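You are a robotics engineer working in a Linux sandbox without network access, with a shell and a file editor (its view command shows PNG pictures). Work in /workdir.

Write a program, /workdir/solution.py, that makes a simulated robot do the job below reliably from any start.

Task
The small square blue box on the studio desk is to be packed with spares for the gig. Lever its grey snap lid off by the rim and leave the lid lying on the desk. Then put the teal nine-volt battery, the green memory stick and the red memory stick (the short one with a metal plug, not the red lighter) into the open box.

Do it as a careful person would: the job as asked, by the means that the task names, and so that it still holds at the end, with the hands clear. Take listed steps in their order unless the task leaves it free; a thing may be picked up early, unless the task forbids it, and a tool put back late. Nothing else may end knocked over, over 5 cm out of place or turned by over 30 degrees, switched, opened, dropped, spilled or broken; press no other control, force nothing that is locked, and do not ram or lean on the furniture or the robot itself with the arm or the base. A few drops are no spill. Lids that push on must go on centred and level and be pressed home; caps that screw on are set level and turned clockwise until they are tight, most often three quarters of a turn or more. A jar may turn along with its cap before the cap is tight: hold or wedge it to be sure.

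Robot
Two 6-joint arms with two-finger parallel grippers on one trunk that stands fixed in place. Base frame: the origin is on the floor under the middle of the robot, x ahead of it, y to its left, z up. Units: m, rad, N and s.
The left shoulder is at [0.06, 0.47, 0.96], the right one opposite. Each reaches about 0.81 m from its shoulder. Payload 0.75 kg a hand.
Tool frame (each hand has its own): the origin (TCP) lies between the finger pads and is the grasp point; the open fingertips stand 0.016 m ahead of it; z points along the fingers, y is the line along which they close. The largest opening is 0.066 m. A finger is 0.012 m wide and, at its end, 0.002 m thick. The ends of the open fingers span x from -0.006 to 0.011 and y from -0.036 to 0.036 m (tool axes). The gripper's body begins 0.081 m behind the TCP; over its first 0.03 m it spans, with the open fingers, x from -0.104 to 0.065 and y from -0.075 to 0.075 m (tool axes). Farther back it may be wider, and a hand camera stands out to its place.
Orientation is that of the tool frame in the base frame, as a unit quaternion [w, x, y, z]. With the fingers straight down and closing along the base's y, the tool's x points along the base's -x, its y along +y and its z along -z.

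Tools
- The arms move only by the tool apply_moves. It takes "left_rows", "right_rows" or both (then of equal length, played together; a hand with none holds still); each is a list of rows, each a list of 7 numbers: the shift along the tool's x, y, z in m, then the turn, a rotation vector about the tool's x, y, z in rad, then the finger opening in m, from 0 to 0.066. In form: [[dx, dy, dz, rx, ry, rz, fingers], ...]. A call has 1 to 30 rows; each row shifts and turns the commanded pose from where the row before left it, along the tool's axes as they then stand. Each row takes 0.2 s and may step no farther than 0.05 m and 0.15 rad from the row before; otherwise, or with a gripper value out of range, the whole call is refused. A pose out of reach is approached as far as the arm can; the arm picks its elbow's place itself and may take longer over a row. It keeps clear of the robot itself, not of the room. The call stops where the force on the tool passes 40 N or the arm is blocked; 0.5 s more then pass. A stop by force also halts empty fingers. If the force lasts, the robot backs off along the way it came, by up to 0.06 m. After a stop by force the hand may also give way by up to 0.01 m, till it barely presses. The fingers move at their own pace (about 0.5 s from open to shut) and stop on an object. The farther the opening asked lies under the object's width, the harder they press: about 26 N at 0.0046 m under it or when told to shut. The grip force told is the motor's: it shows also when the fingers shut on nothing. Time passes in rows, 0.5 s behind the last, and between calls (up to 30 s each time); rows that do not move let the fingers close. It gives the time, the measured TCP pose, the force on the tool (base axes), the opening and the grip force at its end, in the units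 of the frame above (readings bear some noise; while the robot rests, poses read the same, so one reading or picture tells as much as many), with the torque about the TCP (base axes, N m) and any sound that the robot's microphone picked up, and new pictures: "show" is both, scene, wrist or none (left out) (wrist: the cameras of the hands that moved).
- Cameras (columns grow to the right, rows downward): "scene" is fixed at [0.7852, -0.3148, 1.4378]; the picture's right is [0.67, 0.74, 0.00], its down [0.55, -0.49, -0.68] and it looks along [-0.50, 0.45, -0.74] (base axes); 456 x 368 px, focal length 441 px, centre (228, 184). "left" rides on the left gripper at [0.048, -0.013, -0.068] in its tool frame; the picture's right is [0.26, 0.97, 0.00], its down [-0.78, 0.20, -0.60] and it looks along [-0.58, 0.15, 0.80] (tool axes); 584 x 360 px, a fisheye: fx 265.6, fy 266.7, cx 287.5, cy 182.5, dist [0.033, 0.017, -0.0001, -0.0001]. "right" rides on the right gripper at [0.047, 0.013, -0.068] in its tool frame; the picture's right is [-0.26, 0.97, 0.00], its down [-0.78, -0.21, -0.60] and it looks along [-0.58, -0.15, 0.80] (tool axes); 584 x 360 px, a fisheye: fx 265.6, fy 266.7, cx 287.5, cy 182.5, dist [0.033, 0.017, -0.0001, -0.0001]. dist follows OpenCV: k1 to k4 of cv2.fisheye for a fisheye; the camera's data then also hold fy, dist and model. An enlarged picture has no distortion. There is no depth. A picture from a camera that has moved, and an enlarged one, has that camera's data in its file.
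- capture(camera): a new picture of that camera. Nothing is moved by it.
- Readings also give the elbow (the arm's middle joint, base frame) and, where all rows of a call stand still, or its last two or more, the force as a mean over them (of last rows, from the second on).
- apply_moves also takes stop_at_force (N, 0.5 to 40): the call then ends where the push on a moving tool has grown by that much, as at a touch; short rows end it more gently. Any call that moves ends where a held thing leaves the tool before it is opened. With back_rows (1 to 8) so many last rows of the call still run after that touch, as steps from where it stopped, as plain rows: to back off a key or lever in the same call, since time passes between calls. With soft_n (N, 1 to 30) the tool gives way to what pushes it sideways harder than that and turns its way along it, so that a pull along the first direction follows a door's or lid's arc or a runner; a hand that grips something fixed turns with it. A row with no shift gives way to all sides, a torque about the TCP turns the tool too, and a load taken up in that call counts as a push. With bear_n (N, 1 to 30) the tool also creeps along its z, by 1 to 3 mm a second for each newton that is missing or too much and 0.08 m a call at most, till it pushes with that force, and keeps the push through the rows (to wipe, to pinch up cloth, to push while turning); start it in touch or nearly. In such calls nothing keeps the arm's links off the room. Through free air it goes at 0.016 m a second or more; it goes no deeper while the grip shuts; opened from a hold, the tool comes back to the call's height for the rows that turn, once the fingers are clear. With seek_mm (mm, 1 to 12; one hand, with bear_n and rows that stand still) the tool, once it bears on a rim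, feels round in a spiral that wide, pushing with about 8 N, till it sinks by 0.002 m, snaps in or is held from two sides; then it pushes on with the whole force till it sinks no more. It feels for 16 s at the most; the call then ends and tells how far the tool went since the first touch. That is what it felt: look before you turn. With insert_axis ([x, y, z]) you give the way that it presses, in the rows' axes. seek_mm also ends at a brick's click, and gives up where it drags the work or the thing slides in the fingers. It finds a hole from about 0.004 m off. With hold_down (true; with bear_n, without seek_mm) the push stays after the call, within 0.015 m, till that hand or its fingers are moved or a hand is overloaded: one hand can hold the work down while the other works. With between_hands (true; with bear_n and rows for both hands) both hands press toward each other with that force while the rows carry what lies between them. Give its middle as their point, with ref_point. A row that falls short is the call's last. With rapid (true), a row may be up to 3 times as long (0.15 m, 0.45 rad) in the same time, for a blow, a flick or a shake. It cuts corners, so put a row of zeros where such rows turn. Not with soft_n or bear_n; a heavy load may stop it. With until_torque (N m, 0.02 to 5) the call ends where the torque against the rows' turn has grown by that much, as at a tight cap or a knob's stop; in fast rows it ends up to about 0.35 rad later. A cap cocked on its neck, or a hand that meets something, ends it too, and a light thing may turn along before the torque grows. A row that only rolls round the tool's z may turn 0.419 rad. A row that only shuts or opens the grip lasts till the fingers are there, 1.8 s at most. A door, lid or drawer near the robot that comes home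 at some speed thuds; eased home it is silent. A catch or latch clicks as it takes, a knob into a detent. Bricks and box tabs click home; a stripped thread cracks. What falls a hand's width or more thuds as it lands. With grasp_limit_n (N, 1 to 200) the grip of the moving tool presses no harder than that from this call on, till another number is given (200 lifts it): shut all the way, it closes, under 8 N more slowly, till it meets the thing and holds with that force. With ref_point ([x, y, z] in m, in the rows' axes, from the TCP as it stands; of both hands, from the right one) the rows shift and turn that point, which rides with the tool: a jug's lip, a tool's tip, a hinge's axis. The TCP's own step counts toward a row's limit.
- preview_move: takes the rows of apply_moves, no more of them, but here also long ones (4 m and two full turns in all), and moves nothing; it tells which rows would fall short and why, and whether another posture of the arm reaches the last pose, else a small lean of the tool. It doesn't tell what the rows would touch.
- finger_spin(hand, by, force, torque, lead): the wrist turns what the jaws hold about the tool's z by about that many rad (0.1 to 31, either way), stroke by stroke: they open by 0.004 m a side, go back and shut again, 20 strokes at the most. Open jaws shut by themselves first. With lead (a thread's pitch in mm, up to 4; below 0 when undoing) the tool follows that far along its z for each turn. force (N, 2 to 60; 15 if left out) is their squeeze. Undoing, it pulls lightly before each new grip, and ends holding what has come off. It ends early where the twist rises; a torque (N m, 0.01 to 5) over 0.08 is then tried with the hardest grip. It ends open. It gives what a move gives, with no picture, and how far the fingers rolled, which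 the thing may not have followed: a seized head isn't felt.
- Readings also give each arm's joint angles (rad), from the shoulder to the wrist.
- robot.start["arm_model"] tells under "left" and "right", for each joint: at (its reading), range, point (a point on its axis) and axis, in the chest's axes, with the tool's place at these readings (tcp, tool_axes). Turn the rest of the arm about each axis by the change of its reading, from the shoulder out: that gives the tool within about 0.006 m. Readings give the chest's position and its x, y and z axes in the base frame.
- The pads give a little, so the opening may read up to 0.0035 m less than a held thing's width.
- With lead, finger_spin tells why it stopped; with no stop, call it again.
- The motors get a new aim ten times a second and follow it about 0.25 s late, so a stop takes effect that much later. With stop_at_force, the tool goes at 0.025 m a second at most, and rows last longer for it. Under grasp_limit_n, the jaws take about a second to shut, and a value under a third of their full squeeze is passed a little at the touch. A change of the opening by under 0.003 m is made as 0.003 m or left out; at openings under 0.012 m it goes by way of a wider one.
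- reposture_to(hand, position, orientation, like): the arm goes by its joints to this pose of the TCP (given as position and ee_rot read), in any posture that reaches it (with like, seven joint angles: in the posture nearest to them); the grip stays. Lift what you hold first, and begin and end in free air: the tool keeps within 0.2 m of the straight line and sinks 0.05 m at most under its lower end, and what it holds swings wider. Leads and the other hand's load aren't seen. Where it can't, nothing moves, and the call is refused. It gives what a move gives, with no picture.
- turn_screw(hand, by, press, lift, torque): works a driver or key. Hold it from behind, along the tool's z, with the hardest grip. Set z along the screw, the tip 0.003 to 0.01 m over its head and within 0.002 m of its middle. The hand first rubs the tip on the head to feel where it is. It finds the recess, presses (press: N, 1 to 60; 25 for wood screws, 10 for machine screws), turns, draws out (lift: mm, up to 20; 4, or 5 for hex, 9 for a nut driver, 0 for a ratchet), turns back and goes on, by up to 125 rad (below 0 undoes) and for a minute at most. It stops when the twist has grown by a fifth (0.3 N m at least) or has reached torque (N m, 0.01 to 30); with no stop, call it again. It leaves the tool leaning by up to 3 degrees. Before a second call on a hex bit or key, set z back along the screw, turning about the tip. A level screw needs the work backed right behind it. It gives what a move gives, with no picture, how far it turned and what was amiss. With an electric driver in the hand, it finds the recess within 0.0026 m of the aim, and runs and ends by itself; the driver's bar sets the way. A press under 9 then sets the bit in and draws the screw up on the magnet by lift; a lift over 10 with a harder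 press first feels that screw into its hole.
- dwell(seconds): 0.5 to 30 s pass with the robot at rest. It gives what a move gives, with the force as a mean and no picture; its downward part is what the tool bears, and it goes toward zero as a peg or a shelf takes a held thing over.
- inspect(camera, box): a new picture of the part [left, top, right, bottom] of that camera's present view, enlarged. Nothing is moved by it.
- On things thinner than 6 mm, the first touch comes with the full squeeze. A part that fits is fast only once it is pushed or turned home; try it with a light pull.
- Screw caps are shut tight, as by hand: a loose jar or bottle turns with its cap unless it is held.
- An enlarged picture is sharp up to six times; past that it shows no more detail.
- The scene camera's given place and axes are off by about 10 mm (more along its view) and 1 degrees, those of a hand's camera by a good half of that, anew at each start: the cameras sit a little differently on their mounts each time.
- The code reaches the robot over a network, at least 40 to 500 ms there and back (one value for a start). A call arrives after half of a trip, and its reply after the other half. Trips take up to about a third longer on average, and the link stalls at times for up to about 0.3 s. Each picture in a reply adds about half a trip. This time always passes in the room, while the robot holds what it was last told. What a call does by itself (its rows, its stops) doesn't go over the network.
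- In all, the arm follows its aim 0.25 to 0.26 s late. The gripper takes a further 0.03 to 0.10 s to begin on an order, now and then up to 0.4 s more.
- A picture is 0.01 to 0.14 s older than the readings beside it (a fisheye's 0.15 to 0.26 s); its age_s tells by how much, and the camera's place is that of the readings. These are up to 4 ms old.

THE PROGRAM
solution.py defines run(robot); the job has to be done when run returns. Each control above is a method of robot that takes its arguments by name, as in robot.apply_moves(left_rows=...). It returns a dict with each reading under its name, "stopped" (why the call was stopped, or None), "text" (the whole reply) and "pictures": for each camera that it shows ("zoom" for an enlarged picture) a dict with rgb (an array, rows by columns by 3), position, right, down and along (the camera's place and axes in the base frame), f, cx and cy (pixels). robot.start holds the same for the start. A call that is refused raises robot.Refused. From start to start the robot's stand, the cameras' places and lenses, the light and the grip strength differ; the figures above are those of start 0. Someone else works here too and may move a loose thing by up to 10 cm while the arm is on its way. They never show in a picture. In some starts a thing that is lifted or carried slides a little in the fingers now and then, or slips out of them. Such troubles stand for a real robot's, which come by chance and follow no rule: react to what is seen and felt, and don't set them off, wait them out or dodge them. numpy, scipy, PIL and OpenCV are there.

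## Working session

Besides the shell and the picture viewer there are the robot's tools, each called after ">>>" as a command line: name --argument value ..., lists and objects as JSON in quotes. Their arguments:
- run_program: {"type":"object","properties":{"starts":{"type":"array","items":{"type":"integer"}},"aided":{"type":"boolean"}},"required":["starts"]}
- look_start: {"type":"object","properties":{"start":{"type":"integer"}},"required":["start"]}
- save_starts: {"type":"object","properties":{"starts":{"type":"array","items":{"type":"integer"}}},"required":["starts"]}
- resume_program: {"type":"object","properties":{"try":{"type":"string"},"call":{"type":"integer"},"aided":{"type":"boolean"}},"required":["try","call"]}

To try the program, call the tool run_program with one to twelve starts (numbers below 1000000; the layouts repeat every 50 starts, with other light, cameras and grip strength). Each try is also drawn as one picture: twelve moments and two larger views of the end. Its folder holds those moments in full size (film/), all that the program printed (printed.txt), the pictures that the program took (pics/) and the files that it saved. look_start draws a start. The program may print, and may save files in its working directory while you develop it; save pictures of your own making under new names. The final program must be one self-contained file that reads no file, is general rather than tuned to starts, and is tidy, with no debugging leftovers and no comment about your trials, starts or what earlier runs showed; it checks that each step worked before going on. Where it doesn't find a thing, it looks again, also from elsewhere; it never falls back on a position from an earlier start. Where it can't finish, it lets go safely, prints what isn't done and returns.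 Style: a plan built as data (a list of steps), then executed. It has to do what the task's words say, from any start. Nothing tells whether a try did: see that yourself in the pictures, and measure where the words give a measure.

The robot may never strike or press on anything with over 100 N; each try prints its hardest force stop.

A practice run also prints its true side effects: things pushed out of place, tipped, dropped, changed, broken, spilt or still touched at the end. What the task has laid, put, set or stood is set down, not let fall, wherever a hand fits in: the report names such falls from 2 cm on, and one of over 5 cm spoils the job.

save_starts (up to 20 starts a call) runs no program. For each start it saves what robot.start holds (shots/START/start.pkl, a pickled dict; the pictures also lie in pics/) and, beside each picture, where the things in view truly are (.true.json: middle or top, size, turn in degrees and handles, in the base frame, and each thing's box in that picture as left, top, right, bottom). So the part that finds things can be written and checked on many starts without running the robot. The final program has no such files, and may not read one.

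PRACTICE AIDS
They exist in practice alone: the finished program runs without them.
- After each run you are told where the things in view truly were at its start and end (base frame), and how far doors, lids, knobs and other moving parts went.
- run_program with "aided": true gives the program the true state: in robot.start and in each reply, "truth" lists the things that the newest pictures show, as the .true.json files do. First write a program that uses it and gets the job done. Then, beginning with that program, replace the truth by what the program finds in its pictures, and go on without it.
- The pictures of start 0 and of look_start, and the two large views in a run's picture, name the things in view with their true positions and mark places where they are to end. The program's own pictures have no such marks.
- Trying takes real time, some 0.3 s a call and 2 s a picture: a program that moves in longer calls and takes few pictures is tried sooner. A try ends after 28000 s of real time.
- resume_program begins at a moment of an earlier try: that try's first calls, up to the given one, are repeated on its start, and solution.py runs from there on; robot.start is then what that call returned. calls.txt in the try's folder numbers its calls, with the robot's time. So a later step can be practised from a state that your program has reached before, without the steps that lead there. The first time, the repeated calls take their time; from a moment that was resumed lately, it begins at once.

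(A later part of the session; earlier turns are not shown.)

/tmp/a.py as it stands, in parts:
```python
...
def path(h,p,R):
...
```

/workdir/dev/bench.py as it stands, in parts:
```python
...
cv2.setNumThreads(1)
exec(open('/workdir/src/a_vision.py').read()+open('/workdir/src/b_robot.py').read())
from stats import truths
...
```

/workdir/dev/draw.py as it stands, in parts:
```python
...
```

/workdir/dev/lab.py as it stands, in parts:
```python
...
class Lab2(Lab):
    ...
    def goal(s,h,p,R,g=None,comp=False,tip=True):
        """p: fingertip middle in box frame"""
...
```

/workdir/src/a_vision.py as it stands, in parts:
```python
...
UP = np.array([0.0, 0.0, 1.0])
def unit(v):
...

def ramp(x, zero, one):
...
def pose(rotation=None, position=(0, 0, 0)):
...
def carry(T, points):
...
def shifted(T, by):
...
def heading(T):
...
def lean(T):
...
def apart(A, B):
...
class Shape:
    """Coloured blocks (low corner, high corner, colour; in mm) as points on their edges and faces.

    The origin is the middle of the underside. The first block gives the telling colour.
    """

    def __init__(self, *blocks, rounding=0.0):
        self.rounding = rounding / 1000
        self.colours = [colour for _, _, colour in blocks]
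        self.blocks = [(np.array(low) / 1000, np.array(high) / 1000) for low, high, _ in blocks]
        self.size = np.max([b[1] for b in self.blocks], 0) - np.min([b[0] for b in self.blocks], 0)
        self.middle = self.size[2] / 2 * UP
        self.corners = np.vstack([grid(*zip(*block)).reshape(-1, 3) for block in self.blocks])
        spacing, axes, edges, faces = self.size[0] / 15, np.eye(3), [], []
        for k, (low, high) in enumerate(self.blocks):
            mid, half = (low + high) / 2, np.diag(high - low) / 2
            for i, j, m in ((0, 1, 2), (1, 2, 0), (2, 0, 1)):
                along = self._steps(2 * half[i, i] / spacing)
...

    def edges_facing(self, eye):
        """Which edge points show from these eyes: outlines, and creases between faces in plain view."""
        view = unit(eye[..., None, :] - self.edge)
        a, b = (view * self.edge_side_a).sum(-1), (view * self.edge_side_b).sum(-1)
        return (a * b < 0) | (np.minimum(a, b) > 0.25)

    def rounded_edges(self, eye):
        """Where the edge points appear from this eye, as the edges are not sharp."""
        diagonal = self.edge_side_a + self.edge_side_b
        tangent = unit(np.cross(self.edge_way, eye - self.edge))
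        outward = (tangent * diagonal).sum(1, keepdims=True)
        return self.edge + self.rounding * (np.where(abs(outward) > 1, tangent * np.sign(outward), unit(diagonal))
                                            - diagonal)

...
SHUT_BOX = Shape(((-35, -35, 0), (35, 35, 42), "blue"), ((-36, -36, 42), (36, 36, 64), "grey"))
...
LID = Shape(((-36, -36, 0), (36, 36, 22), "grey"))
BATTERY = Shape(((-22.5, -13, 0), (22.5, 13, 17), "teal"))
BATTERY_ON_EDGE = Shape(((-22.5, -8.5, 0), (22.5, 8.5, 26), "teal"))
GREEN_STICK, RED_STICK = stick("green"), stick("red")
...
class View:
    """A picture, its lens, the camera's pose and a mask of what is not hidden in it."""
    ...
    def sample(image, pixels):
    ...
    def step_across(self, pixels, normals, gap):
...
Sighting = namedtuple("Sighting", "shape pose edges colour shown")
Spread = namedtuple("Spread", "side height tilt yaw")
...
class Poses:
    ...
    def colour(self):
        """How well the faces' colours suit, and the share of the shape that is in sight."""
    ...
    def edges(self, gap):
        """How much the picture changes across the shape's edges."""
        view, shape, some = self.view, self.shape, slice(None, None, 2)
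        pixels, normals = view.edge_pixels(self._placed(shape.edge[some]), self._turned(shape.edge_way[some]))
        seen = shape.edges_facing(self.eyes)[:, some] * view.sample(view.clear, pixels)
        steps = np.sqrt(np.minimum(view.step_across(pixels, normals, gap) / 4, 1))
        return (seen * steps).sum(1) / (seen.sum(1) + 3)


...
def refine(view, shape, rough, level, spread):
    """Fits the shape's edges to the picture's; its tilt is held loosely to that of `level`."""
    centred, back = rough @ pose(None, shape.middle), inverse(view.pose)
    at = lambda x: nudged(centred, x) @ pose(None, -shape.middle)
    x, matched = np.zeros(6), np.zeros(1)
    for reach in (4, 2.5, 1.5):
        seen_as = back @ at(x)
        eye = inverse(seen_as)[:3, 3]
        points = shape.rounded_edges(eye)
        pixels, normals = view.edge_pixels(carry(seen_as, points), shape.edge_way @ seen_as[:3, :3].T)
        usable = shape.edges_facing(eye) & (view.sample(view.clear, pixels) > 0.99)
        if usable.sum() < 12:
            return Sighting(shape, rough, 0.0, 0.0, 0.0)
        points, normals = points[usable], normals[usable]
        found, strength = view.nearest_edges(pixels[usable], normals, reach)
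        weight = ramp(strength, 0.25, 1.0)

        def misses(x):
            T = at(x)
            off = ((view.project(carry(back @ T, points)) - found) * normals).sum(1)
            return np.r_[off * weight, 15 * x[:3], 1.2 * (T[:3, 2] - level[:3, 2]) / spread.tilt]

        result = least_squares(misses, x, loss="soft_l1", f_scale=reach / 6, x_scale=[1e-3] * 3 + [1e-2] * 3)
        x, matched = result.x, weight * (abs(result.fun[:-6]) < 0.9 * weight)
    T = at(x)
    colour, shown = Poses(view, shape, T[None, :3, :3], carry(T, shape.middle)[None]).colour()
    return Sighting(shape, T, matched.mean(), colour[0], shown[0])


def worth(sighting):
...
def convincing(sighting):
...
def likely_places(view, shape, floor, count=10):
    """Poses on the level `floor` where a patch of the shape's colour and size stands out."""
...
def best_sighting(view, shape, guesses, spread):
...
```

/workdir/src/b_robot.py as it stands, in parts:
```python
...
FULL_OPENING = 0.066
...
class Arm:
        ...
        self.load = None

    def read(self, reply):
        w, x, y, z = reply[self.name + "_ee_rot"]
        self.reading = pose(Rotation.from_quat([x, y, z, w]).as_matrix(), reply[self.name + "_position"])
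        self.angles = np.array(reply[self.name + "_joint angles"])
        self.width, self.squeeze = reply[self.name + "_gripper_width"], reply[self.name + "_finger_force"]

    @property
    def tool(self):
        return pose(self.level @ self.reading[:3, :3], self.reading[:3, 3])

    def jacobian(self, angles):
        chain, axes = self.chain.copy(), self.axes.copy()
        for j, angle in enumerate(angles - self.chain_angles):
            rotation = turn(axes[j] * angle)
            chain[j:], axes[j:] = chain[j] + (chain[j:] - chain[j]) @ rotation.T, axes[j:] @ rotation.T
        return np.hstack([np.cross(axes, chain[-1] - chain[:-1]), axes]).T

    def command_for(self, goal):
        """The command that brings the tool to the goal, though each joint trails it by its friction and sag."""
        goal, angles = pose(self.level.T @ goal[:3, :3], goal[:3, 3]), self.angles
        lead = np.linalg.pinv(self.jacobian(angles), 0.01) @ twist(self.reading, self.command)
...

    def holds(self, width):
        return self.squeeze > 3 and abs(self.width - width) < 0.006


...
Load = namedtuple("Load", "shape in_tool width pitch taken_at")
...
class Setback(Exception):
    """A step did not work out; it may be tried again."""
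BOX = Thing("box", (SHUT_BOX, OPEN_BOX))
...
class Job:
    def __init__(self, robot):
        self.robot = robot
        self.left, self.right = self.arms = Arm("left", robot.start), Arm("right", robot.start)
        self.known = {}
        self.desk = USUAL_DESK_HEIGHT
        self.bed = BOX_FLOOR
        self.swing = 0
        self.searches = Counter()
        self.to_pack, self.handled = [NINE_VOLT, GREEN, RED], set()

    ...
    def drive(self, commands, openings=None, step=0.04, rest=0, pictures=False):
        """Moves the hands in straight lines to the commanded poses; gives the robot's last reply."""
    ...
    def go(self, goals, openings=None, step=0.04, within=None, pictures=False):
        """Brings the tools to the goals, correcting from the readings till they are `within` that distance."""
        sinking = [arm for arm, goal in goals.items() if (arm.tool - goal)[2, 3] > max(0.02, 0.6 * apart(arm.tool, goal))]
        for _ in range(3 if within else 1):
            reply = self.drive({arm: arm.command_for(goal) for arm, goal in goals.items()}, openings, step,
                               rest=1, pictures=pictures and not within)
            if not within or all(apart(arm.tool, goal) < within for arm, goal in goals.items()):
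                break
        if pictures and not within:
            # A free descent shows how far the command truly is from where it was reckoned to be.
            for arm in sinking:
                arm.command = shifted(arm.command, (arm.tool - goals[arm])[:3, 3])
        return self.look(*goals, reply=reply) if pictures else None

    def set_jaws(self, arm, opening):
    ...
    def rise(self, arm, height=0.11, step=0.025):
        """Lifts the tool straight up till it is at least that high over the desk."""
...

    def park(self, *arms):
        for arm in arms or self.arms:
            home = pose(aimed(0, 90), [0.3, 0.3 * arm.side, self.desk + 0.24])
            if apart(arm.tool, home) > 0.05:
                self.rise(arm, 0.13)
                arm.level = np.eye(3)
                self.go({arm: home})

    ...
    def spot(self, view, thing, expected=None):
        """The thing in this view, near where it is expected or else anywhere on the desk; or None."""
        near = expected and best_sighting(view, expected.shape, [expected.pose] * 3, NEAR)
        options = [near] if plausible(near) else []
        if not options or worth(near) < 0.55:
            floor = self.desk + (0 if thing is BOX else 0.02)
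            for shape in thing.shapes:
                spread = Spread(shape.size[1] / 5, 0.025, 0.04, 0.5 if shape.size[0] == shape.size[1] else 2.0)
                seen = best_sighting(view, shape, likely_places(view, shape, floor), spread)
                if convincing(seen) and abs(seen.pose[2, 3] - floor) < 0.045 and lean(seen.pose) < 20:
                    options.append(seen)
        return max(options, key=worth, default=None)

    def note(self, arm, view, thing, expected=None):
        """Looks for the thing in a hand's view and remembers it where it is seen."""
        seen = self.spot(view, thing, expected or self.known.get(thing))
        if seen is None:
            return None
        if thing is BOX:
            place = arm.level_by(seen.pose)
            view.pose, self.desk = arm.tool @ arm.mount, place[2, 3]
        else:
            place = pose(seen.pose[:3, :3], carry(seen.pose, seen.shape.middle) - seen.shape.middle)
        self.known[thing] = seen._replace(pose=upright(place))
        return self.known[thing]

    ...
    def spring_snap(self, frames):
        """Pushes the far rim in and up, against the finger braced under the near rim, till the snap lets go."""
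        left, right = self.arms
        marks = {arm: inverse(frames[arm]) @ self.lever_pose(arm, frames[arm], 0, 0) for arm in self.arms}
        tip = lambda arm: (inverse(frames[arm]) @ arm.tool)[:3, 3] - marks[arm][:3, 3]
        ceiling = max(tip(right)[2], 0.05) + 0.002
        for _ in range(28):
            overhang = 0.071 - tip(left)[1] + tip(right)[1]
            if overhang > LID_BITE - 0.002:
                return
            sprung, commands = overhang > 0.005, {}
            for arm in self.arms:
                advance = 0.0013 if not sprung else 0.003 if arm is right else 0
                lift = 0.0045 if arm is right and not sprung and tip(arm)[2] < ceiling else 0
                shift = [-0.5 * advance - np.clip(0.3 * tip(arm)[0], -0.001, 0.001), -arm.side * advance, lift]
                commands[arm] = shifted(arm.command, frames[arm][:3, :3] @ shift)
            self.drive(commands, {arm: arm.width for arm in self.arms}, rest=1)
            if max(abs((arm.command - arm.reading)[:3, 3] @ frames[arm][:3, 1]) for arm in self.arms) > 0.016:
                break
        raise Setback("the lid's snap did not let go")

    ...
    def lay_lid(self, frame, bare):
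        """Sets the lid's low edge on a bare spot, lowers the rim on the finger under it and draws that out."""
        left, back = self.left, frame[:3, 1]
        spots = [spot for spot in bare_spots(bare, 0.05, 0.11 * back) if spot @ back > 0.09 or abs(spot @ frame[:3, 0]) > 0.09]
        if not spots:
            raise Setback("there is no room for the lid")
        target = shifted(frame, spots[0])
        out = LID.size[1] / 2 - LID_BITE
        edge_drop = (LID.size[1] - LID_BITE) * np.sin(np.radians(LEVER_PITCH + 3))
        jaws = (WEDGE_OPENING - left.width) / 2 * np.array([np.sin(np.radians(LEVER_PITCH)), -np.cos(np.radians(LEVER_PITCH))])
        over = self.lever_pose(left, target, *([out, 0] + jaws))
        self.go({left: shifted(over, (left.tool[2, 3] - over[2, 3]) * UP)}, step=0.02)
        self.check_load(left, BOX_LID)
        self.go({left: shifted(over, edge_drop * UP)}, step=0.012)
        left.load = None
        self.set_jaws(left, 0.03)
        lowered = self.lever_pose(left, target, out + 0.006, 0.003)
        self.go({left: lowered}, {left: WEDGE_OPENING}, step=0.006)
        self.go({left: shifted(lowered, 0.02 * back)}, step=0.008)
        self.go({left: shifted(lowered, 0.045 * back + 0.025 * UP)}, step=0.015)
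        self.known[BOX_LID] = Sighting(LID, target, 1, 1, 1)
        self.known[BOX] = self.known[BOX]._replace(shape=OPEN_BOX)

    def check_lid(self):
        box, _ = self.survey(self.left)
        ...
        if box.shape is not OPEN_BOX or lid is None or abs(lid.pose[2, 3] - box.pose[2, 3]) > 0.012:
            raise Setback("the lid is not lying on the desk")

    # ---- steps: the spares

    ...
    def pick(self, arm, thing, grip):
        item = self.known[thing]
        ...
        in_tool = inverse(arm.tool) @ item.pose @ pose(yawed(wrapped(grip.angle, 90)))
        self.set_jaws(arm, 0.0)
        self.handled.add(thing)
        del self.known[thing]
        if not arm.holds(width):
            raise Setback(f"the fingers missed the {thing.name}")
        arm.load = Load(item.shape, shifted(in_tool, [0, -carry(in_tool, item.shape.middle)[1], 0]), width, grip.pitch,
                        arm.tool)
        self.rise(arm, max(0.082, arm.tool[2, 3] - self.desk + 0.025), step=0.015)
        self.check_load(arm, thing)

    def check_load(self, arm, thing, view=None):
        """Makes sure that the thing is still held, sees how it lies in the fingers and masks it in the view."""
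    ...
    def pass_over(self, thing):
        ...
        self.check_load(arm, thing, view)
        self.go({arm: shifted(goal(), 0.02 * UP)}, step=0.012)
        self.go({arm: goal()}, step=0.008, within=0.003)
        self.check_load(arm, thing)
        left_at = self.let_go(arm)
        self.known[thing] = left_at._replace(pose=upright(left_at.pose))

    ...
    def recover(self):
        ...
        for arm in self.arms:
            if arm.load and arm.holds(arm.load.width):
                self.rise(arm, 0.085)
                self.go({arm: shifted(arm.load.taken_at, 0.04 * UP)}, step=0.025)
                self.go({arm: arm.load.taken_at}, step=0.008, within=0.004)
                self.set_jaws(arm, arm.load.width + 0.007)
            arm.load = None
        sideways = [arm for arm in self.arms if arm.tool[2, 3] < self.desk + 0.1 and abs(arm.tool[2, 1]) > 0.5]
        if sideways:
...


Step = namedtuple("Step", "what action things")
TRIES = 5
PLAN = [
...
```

```bash
cd /workdir; python3 - <<'E'
import re
a=open('src/a_vision.py').read(); b=open('src/b_robot.py').read()
def rep(s,o,n):
    assert s.count(o)==1,(s.count(o),o); return s.replace(o,n)
a=rep(a,'''    The origin is the middle of the underside. The first block gives the telling colour.
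    """

    def __init__(self, *blocks, rounding=0.0):
        self.rounding = rounding / 1000
''','''    The origin is the middle of the underside. The first block gives the telling colour.
    A lettered shape has print on its faces that must not be taken for its outline.
    """

    def __init__(self, *blocks, rounding=0.0, lettered=False):
        self.rounding, self.lettered = rounding / 1000, lettered
''')
a=rep(a,'''    def edges_facing(self, eye):
        """Which edge points show from these eyes: outlines, and creases between faces in plain view."""
        view = unit(eye[..., None, :] - self.edge)
        a, b = (view * self.edge_side_a).sum(-1), (view * self.edge_side_b).sum(-1)
        return (a * b < 0) | (np.minimum(a, b) > 0.25)
''','''    def edges_facing(self, eye):
        """Which edge points show from these eyes, and which of them lie on the outline rather than on a crease."""
        view = unit(eye[..., None, :] - self.edge)
        a, b = (view * self.edge_side_a).sum(-1), (view * self.edge_side_b).sum(-1)
        return (a * b < 0) | (np.minimum(a, b) > 0.25), a * b < 0

    def inside_print(self, view, pixels, normals, gap):
        """How surely the shape's own colour goes on to both sides of these edge pixels."""
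        if not self.lettered:
            return 0.0
        sides = [view.sample(view.colour[self.colours[0]], pixels + side * gap * normals) for side in (-1, 1)]
        return ramp(np.minimum(*sides), 0.6, 0.9)
''')
a=rep(a,'''"teal"))
BATTERY_ON_EDGE = Shape(((-22.5, -8.5, 0), (22.5, 8.5, 26), "teal"))''','''"teal"), lettered=True)
BATTERY_ON_EDGE = Shape(((-22.5, -8.5, 0), (22.5, 8.5, 26), "teal"), lettered=True)''')
a=rep(a,'''        seen = shape.edges_facing(self.eyes)[:, some] * view.sample(view.clear, pixels)
        steps = np.sqrt(np.minimum(view.step_across(pixels, normals, gap) / 4, 1))
''','''        facing, outline = (mask[:, some] for mask in shape.edges_facing(self.eyes))
        seen = facing * view.sample(view.clear, pixels)
        steps = np.sqrt(np.minimum(view.step_across(pixels, normals, gap) / 4, 1))
        steps = steps - 1.5 * outline * shape.inside_print(view, pixels, normals, gap + 2)
''')
a=rep(a,'''        usable = shape.edges_facing(eye) & (view.sample(view.clear, pixels) > 0.99)
''','''        facing, outline = shape.edges_facing(eye)
        usable = facing & (view.sample(view.clear, pixels) > 0.99)
''')
a=rep(a,'''        x, matched = result.x, weight * (abs(result.fun[:-6]) < 0.9 * weight)
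''','''        x, matched = result.x, weight * (abs(result.fun[:-6]) < 0.9 * weight)
        matched = matched - outline[usable] * shape.inside_print(view, pixels[usable], normals, 4)
''')
b=rep(b,'''        sinking = [arm for arm, goal in goals.items() if (arm.tool - goal)[2, 3] > max(0.02, 0.6 * apart(arm.tool, goal))]
''','''        sinking = [arm for arm, goal in goals.items() if (arm.tool - goal)[2, 3] > max(0.012, 0.45 * apart(arm.tool, goal))]
''')
b=rep(b,'''shifted(arm.command, (arm.tool - goals[arm])[:3, 3])''','''shifted(arm.command, np.clip((arm.tool - goals[arm])[:3, 3], -0.004, 0.004))''')
b=rep(b,'''        if not options or worth(near) < 0.55:
            floor = self.desk + (0 if thing is BOX else 0.02)
            for shape in thing.shapes:
                spread = Spread(shape.size[1] / 5, 0.025, 0.04, 0.5 if shape.size[0] == shape.size[1] else 2.0)
                seen = best_sighting(view, shape, likely_places(view, shape, floor), spread)
                if convincing(seen) and abs(seen.pose[2, 3] - floor) < 0.045 and lean(seen.pose) < 20:
                    options.append(seen)
''','''        if not options or (worth(near) < 0.55 and near.edges < 0.85):
            floor, doubt = (self.desk, 0.03) if thing is BOX else (self.desk + 0.02, 0.045)
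            for shape in (shape for shape in thing.shapes if shape not in self.ruled_out):
                spread = Spread(shape.size[1] / 5, 0.55 * doubt, 0.04, 0.5 if shape.size[0] == shape.size[1] else 2.0)
                seen = best_sighting(view, shape, likely_places(view, shape, floor), spread)
                if convincing(seen) and abs(seen.pose[2, 3] - floor) < doubt and lean(seen.pose) < 20:
                    options.append(seen)
''')
b=rep(b,'''            view.pose, self.desk = arm.tool @ arm.mount, place[2, 3]
''','''            view.pose, self.desk = arm.tool @ arm.mount, self.desk + 0.3 * (place[2, 3] - self.desk)
''')
b=rep(b,'''        self.known = {}
''','''        self.known, self.ruled_out = {}, set()
''')
b=rep(b,'''for arm in self.arms) > 0.016:''','''for arm in self.arms) > 0.025:''')
b=rep(b,"for _ in range(28):","for _ in range(36):")
b=rep(b,'''        self.go({left: shifted(lowered, 0.02 * back)}, step=0.008)
        self.go({left: shifted(lowered, 0.045 * back + 0.025 * UP)}, step=0.015)
''','''        self.go({left: shifted(lowered, 0.05 * back)}, step=0.01)
        self.go({left: shifted(lowered, 0.07 * back + 0.025 * UP)}, step=0.015)
''')
b=rep(b,'''            raise Setback("the lid is not lying on the desk")
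''','''            raise Setback("the lid is not lying on the desk")
        self.ruled_out.add(SHUT_BOX)
''')
b=rep(b,'''        self.set_jaws(arm, 0.0)
        self.handled.add(thing)
        del self.known[thing]
        if not arm.holds(width):
            raise Setback(f"the fingers missed the {thing.name}")
        arm.load = Load(item.shape, shifted(in_tool, [0, -carry(in_tool, item.shape.middle)[1], 0]), width, grip.pitch,
                        arm.tool)
''','''        in_tool = shifted(in_tool, [0, -carry(in_tool, item.shape.middle)[1], 0])
        arm.load = Load(item.shape, in_tool, width, grip.pitch, arm.tool)
        self.handled.add(thing)
        del self.known[thing]
        self.set_jaws(arm, 0.0)
        if not arm.holds(width):
            raise Setback(f"the fingers missed the {thing.name}")
''')
b=rep(b,'''        self.go({arm: shifted(goal(), 0.02 * UP)}, step=0.012)
        self.go({arm: goal()}, step=0.008, within=0.003)
        self.check_load(arm, thing)
''','''        self.go({arm: shifted(goal(), 0.015 * UP)}, step=0.012)
        self.touch_down(arm, goal())
        self.check_load(arm, thing)
''')
b=rep(b,'''    def park(self, *arms):
''','''    def touch_down(self, arm, goal):
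        """Lowers the tool to the goal, and on till what it holds comes to rest."""
        for deeper in (0, 0.006, 0.012, 0.018):
            aim = shifted(goal, -deeper * UP)
            self.go({arm: aim}, step=0.006)
            if (arm.tool - aim)[2, 3] > 0.0025:
                break

    def park(self, *arms):
''')
b=rep(b,'''            if arm.load and arm.holds(arm.load.width):
                self.rise(arm, 0.085)
                self.go({arm: shifted(arm.load.taken_at, 0.04 * UP)}, step=0.025)
                self.go({arm: arm.load.taken_at}, step=0.008, within=0.004)
                self.set_jaws(arm, arm.load.width + 0.007)
            arm.load = None
''','''            if arm.load:
                self.drive({arm: arm.reading}, rest=3)
                if arm.holds_something and apart(arm.tool, arm.load.taken_at) > 0.012:
                    self.rise(arm, 0.085)
                    self.go({arm: shifted(arm.load.taken_at, 0.04 * UP)}, step=0.025)
                    self.go({arm: arm.load.taken_at}, step=0.008)
                if arm.holds_something:
                    self.set_jaws(arm, min(arm.width + 0.01, FULL_OPENING))
                arm.load = None
''')
b=rep(b,'''    def holds(self, width):
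        return self.squeeze > 3 and abs(self.width - width) < 0.006
''','''    @property
    def holds_something(self):
        return self.squeeze > 3 and self.width > 0.003

    def holds(self, width):
        return self.holds_something and abs(self.width - width) < 0.006
''')
b=rep(b,"TRIES = 5","TRIES = 8")
open('src/a_vision.py','w').write(a); open('src/b_robot.py','w').write(b)
E
./build.sh; cat dev/bench.py | head -40; cat > dev/refit.py <<'E'
import sys,pickle,glob,numpy as np
sys.path.insert(0,'/workdir/dev')
src=open('/workdir/src/a_vision.py').read()+open('/workdir/src/b_robot.py').read()
exec(src)
def load(f):
    d=pickle.load(open(f,'rb')); v=View(d['pic']); v.pose=d['pose']; v.clear=d['clear'].astype(np.float32); v.rgb=d['pic']['rgb']; return d,v
def show(s): return 'None' if s is None else f"e{s.edges:.2f} c{s.colour:.2f} s{s.shown:.2f} at {np.round(s.pose[:3,3]*1e3).astype(int)} yaw{heading(s.pose):.0f} lean{lean(s.pose):.0f}"
if __name__=='__main__':
  for f in sys.argv[1:]:
    d,v=load(f); sh=globals()[d['shape']]
    s=best_sighting(v,sh,d['guesses'],Spread(*d['spread']))
    print(f.split('/')[-1][:-4],'was',show(d['got'] and Sighting(sh,*d['got'])),'| now',show(s))
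E
python3 dev/refit.py runs/041_start0/v0{49,50,56,57,58,65,76,83,88,93}*BATTERY*.pkl runs/041_start0/v121*BATT*.pkl runs/041_start3/v082*BATT*.pkl
```

```text
1257 solution.py
import sys,pickle,time,numpy as np,cv2
from multiprocessing import Pool
sys.path[:0]=['/workdir/dev']
cv2.setNumThreads(1)
exec(open('/workdir/src/a_vision.py').read()+open('/workdir/src/b_robot.py').read())
from stats import truths
from draw import draw
import types; S=types.SimpleNamespace(carry=carry,inverse=inverse)
TH=dict(box=SHUT_BOX,battery=BATTERY,green=GREEN_STICK,red=RED_STICK)
def wide(v,sh):
    fl=.75 if sh is SHUT_BOX else .77
    return best_sighting(v,sh,likely_places(v,sh,fl),Spread(sh.size[1]/5,0.025,0.04,0.5 if sh.size[0]==sh.size[1] else 2.0)),fl
def one(a):
    s,cam,n=a; sh=TH[n]
    st=pickle.load(open(f'/workdir/shots/{s}/start.pkl','rb')); tr=truths(s)[n]
    v=View(st['pictures'][cam])
    if cam!='scene':
        q=st[cam+'_ee_rot']; H=pose(Rotation.from_quat(q[1:]+q[:1]).as_matrix(),st[cam+'_position'])
        v.hide([moved_solid(H,x) for x in finger_solids(0.066,0.004)])
    vis=Poses(v,sh,np.eye(3)[None],(tr+sh.middle)[None]).colour()[1][0]
    r,fl=wide(v,sh); ok=r is not None and np.linalg.norm(np.cross(r.pose[:3,3]-tr,unit(tr-v.pose[:3,3])))<.045
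    v.hide([cuboid(tr-sh.size[0]*np.array([1,1,0]),tr+sh.size[[0,0,2]]+[0,0,.02])]); f,_=wide(v,sh)
    fok=f is not None and abs(f.pose[2,3]-fl)<.045
    if (vis>.8 and not(ok and convincing(r))) or (fok and convincing(f)): cv2.imwrite(f'/tmp/b_{n}_{cam}_{s}.png',draw(S,v,[r,f],1,st['pictures'][cam]['rgb']))
    return s,vis,ok,r and r._replace(shape=None,pose=None),f._replace(shape=None,pose=None) if fok else None
if __name__=='__main__':
  with Pool(2) as P:
    for n in sys.argv[1].split(','):
      for cam in sys.argv[2].split(','):
        t=time.time(); R=P.map(one,[(s,cam,n) for s in range(40)]); V=[r for r in R if r[1]>.8]
        good=[r for r in V if r[2] and convincing(r[3])]
        print(n,cam,f'{len(good)}/{len(V)} {time.time()-t:.0f}s  e',np.percentile([r[3].edges for r in good],[0,10,50]).round(2),'c',np.percentile([r[3].colour for r in good],[0,10,50]).round(2))
        print('   miss',*[f"{r[0]}:{'ok' if r[2] else 'X'} e{r[3].edges:.2f}c{r[3].colour:.2f}" if r[3] else f'{r[0]}:none' for r in V if r not in good])
        print('   false',*[f"{r[0]}:e{r[4].edges:.2f}c{r[4].colour:.2f}s{r[4].shown:.1f}" for r in R if r[4] and convincing(r[4])])
v049_035_BATTERY was e0.97 c0.98 s1.00 at [ 539 -140  780] yaw1 lean3 | now e0.96 c0.98 s1.00 at [ 539 -140  780] yaw1 lean3
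v050_036_BATTERY was e0.32 c0.32 s1.00 at [ 514 -121  782] yaw-2 lean4 | now e0.21 c0.32 s1.00 at [ 514 -121  781] yaw-2 lean5
v050_037_BATTERY was e0.77 c0.96 s0.79 at [ 509 -124  733] yaw-1 lean1 | now e1.00 c0.89 s0.55 at [ 478 -119  781] yaw-1 lean2
v050_038_BATTERY_ON_EDGE was e0.38 c0.92 s0.80 at [ 509 -119  726] yaw-152 lean1 | now e0.55 c0.91 s0.57 at [ 486 -125  761] yaw179 lean0
v056_042_BATTERY was e0.69 c0.99 s1.00 at [ 503 -118  740] yaw-1 lean6 | now e0.31 c0.99 s1.00 at [ 504 -118  740] yaw-1 lean6
v057_043_BATTERY was e0.56 c0.97 s1.00 at [ 512 -121  740] yaw-1 lean2 | now e0.32 c0.98 s1.00 at [ 493 -120  757] yaw-2 lean7
v057_044_BATTERY was e0.58 c0.89 s1.00 at [ 501 -120  767] yaw-1 lean5 | now e0.91 c0.92 s1.00 at [ 480 -119  780] yaw-1 lean3
v057_045_BATTERY_ON_EDGE was e0.48 c0.91 s1.00 at [ 489 -116  766] yaw-178 lean2 | now e0.49 c0.62 s1.00 at [ 463 -113  795] yaw1 lean4
v058_046_BATTERY was e0.47 c0.99 s1.00 at [ 518 -126  741] yaw-0 lean1 | now e0.18 c0.79 s1.00 at [ 488 -122  745] yaw-0 lean3
v058_047_BATTERY was e0.72 c0.85 s0.91 at [ 530 -134  755] yaw-90 lean1 | now e0.57 c0.92 s1.00 at [ 481 -120  778] yaw-1 lean2
v058_048_BATTERY_ON_EDGE was e0.64 c0.95 s1.00 at [ 493 -133  729] yaw-89 lean2 | now e0.44 c0.95 s1.00 at [ 493 -133  729] yaw91 lean2
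v065_052_BATTERY_ON_EDGE was e0.27 c0.36 s1.00 at [ 488 -102  731] yaw-96 lean0 | now e0.22 c0.15 s1.00 at [ 487 -112  728] yaw-95 lean0
v065_053_BATTERY was e0.96 c0.72 s0.76 at [483 -88 748] yaw-91 lean10 | now e0.92 c0.61 s0.55 at [ 470 -118  773] yaw-179 lean1
v065_054_BATTERY_ON_EDGE was e0.82 c0.63 s0.60 at [ 472 -120  769] yaw173 lean6 | now e0.82 c0.63 s0.60 at [ 472 -119  769] yaw173 lean7
v076_058_BATTERY was e0.66 c0.80 s1.00 at [461 -95 747] yaw-90 lean8 | now e0.47 c0.80 s1.00 at [461 -95 747] yaw-90 lean8
v076_059_BATTERY was e0.95 c0.86 s1.00 at [ 473 -120  775] yaw-0 lean0 | now e0.95 c0.86 s1.00 at [ 473 -120  775] yaw-0 lean0
v076_060_BATTERY_ON_EDGE was e0.68 c0.87 s1.00 at [ 473 -124  775] yaw0 lean2 | now e0.68 c0.87 s1.00 at [ 472 -125  775] yaw1 lean2
v083_064_BATTERY was e0.96 c0.97 s1.00 at [ 484 -118  782] yaw-1 lean4 | now e0.96 c0.97 s1.00 at [ 484 -118  782] yaw-1 lean4
v088_067_BATTERY was e0.96 c0.89 s1.00 at [ 479 -117  782] yaw-1 lean3 | now e0.96 c0.89 s1.00 at [ 479 -117  782] yaw-1 lean3
v093_068_BATTERY was e0.84 c0.92 s0.86 at [413  27 792] yaw8 lean2 | now e0.79 c0.92 s0.86 at [413  27 792] yaw8 lean2
v121_078_BATTERY was e0.86 c0.27 s1.00 at [500  86 752] yaw-88 lean4 | now e0.86 c0.27 s1.00 at [500  86 752] yaw-88 lean4
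v121_079_BATTERY_ON_EDGE was e0.72 c0.31 s1.00 at [505  85 742] yaw91 lean4 | now e0.77 c0.38 s1.00 at [498  92 760] yaw91 lean10
v082_049_BATTERY was e0.95 c0.69 s1.00 at [453 121 746] yaw-179 lean15 | now e0.76 c0.69 s1.00 at [453 121 746] yaw1 lean15
v082_050_BATTERY_ON_EDGE was e0.71 c0.81 s0.89 at [438 128 757] yaw-3 lean9 | now e0.56 c0.82 s0.90 at [437 130 759] yaw177 lean8
```

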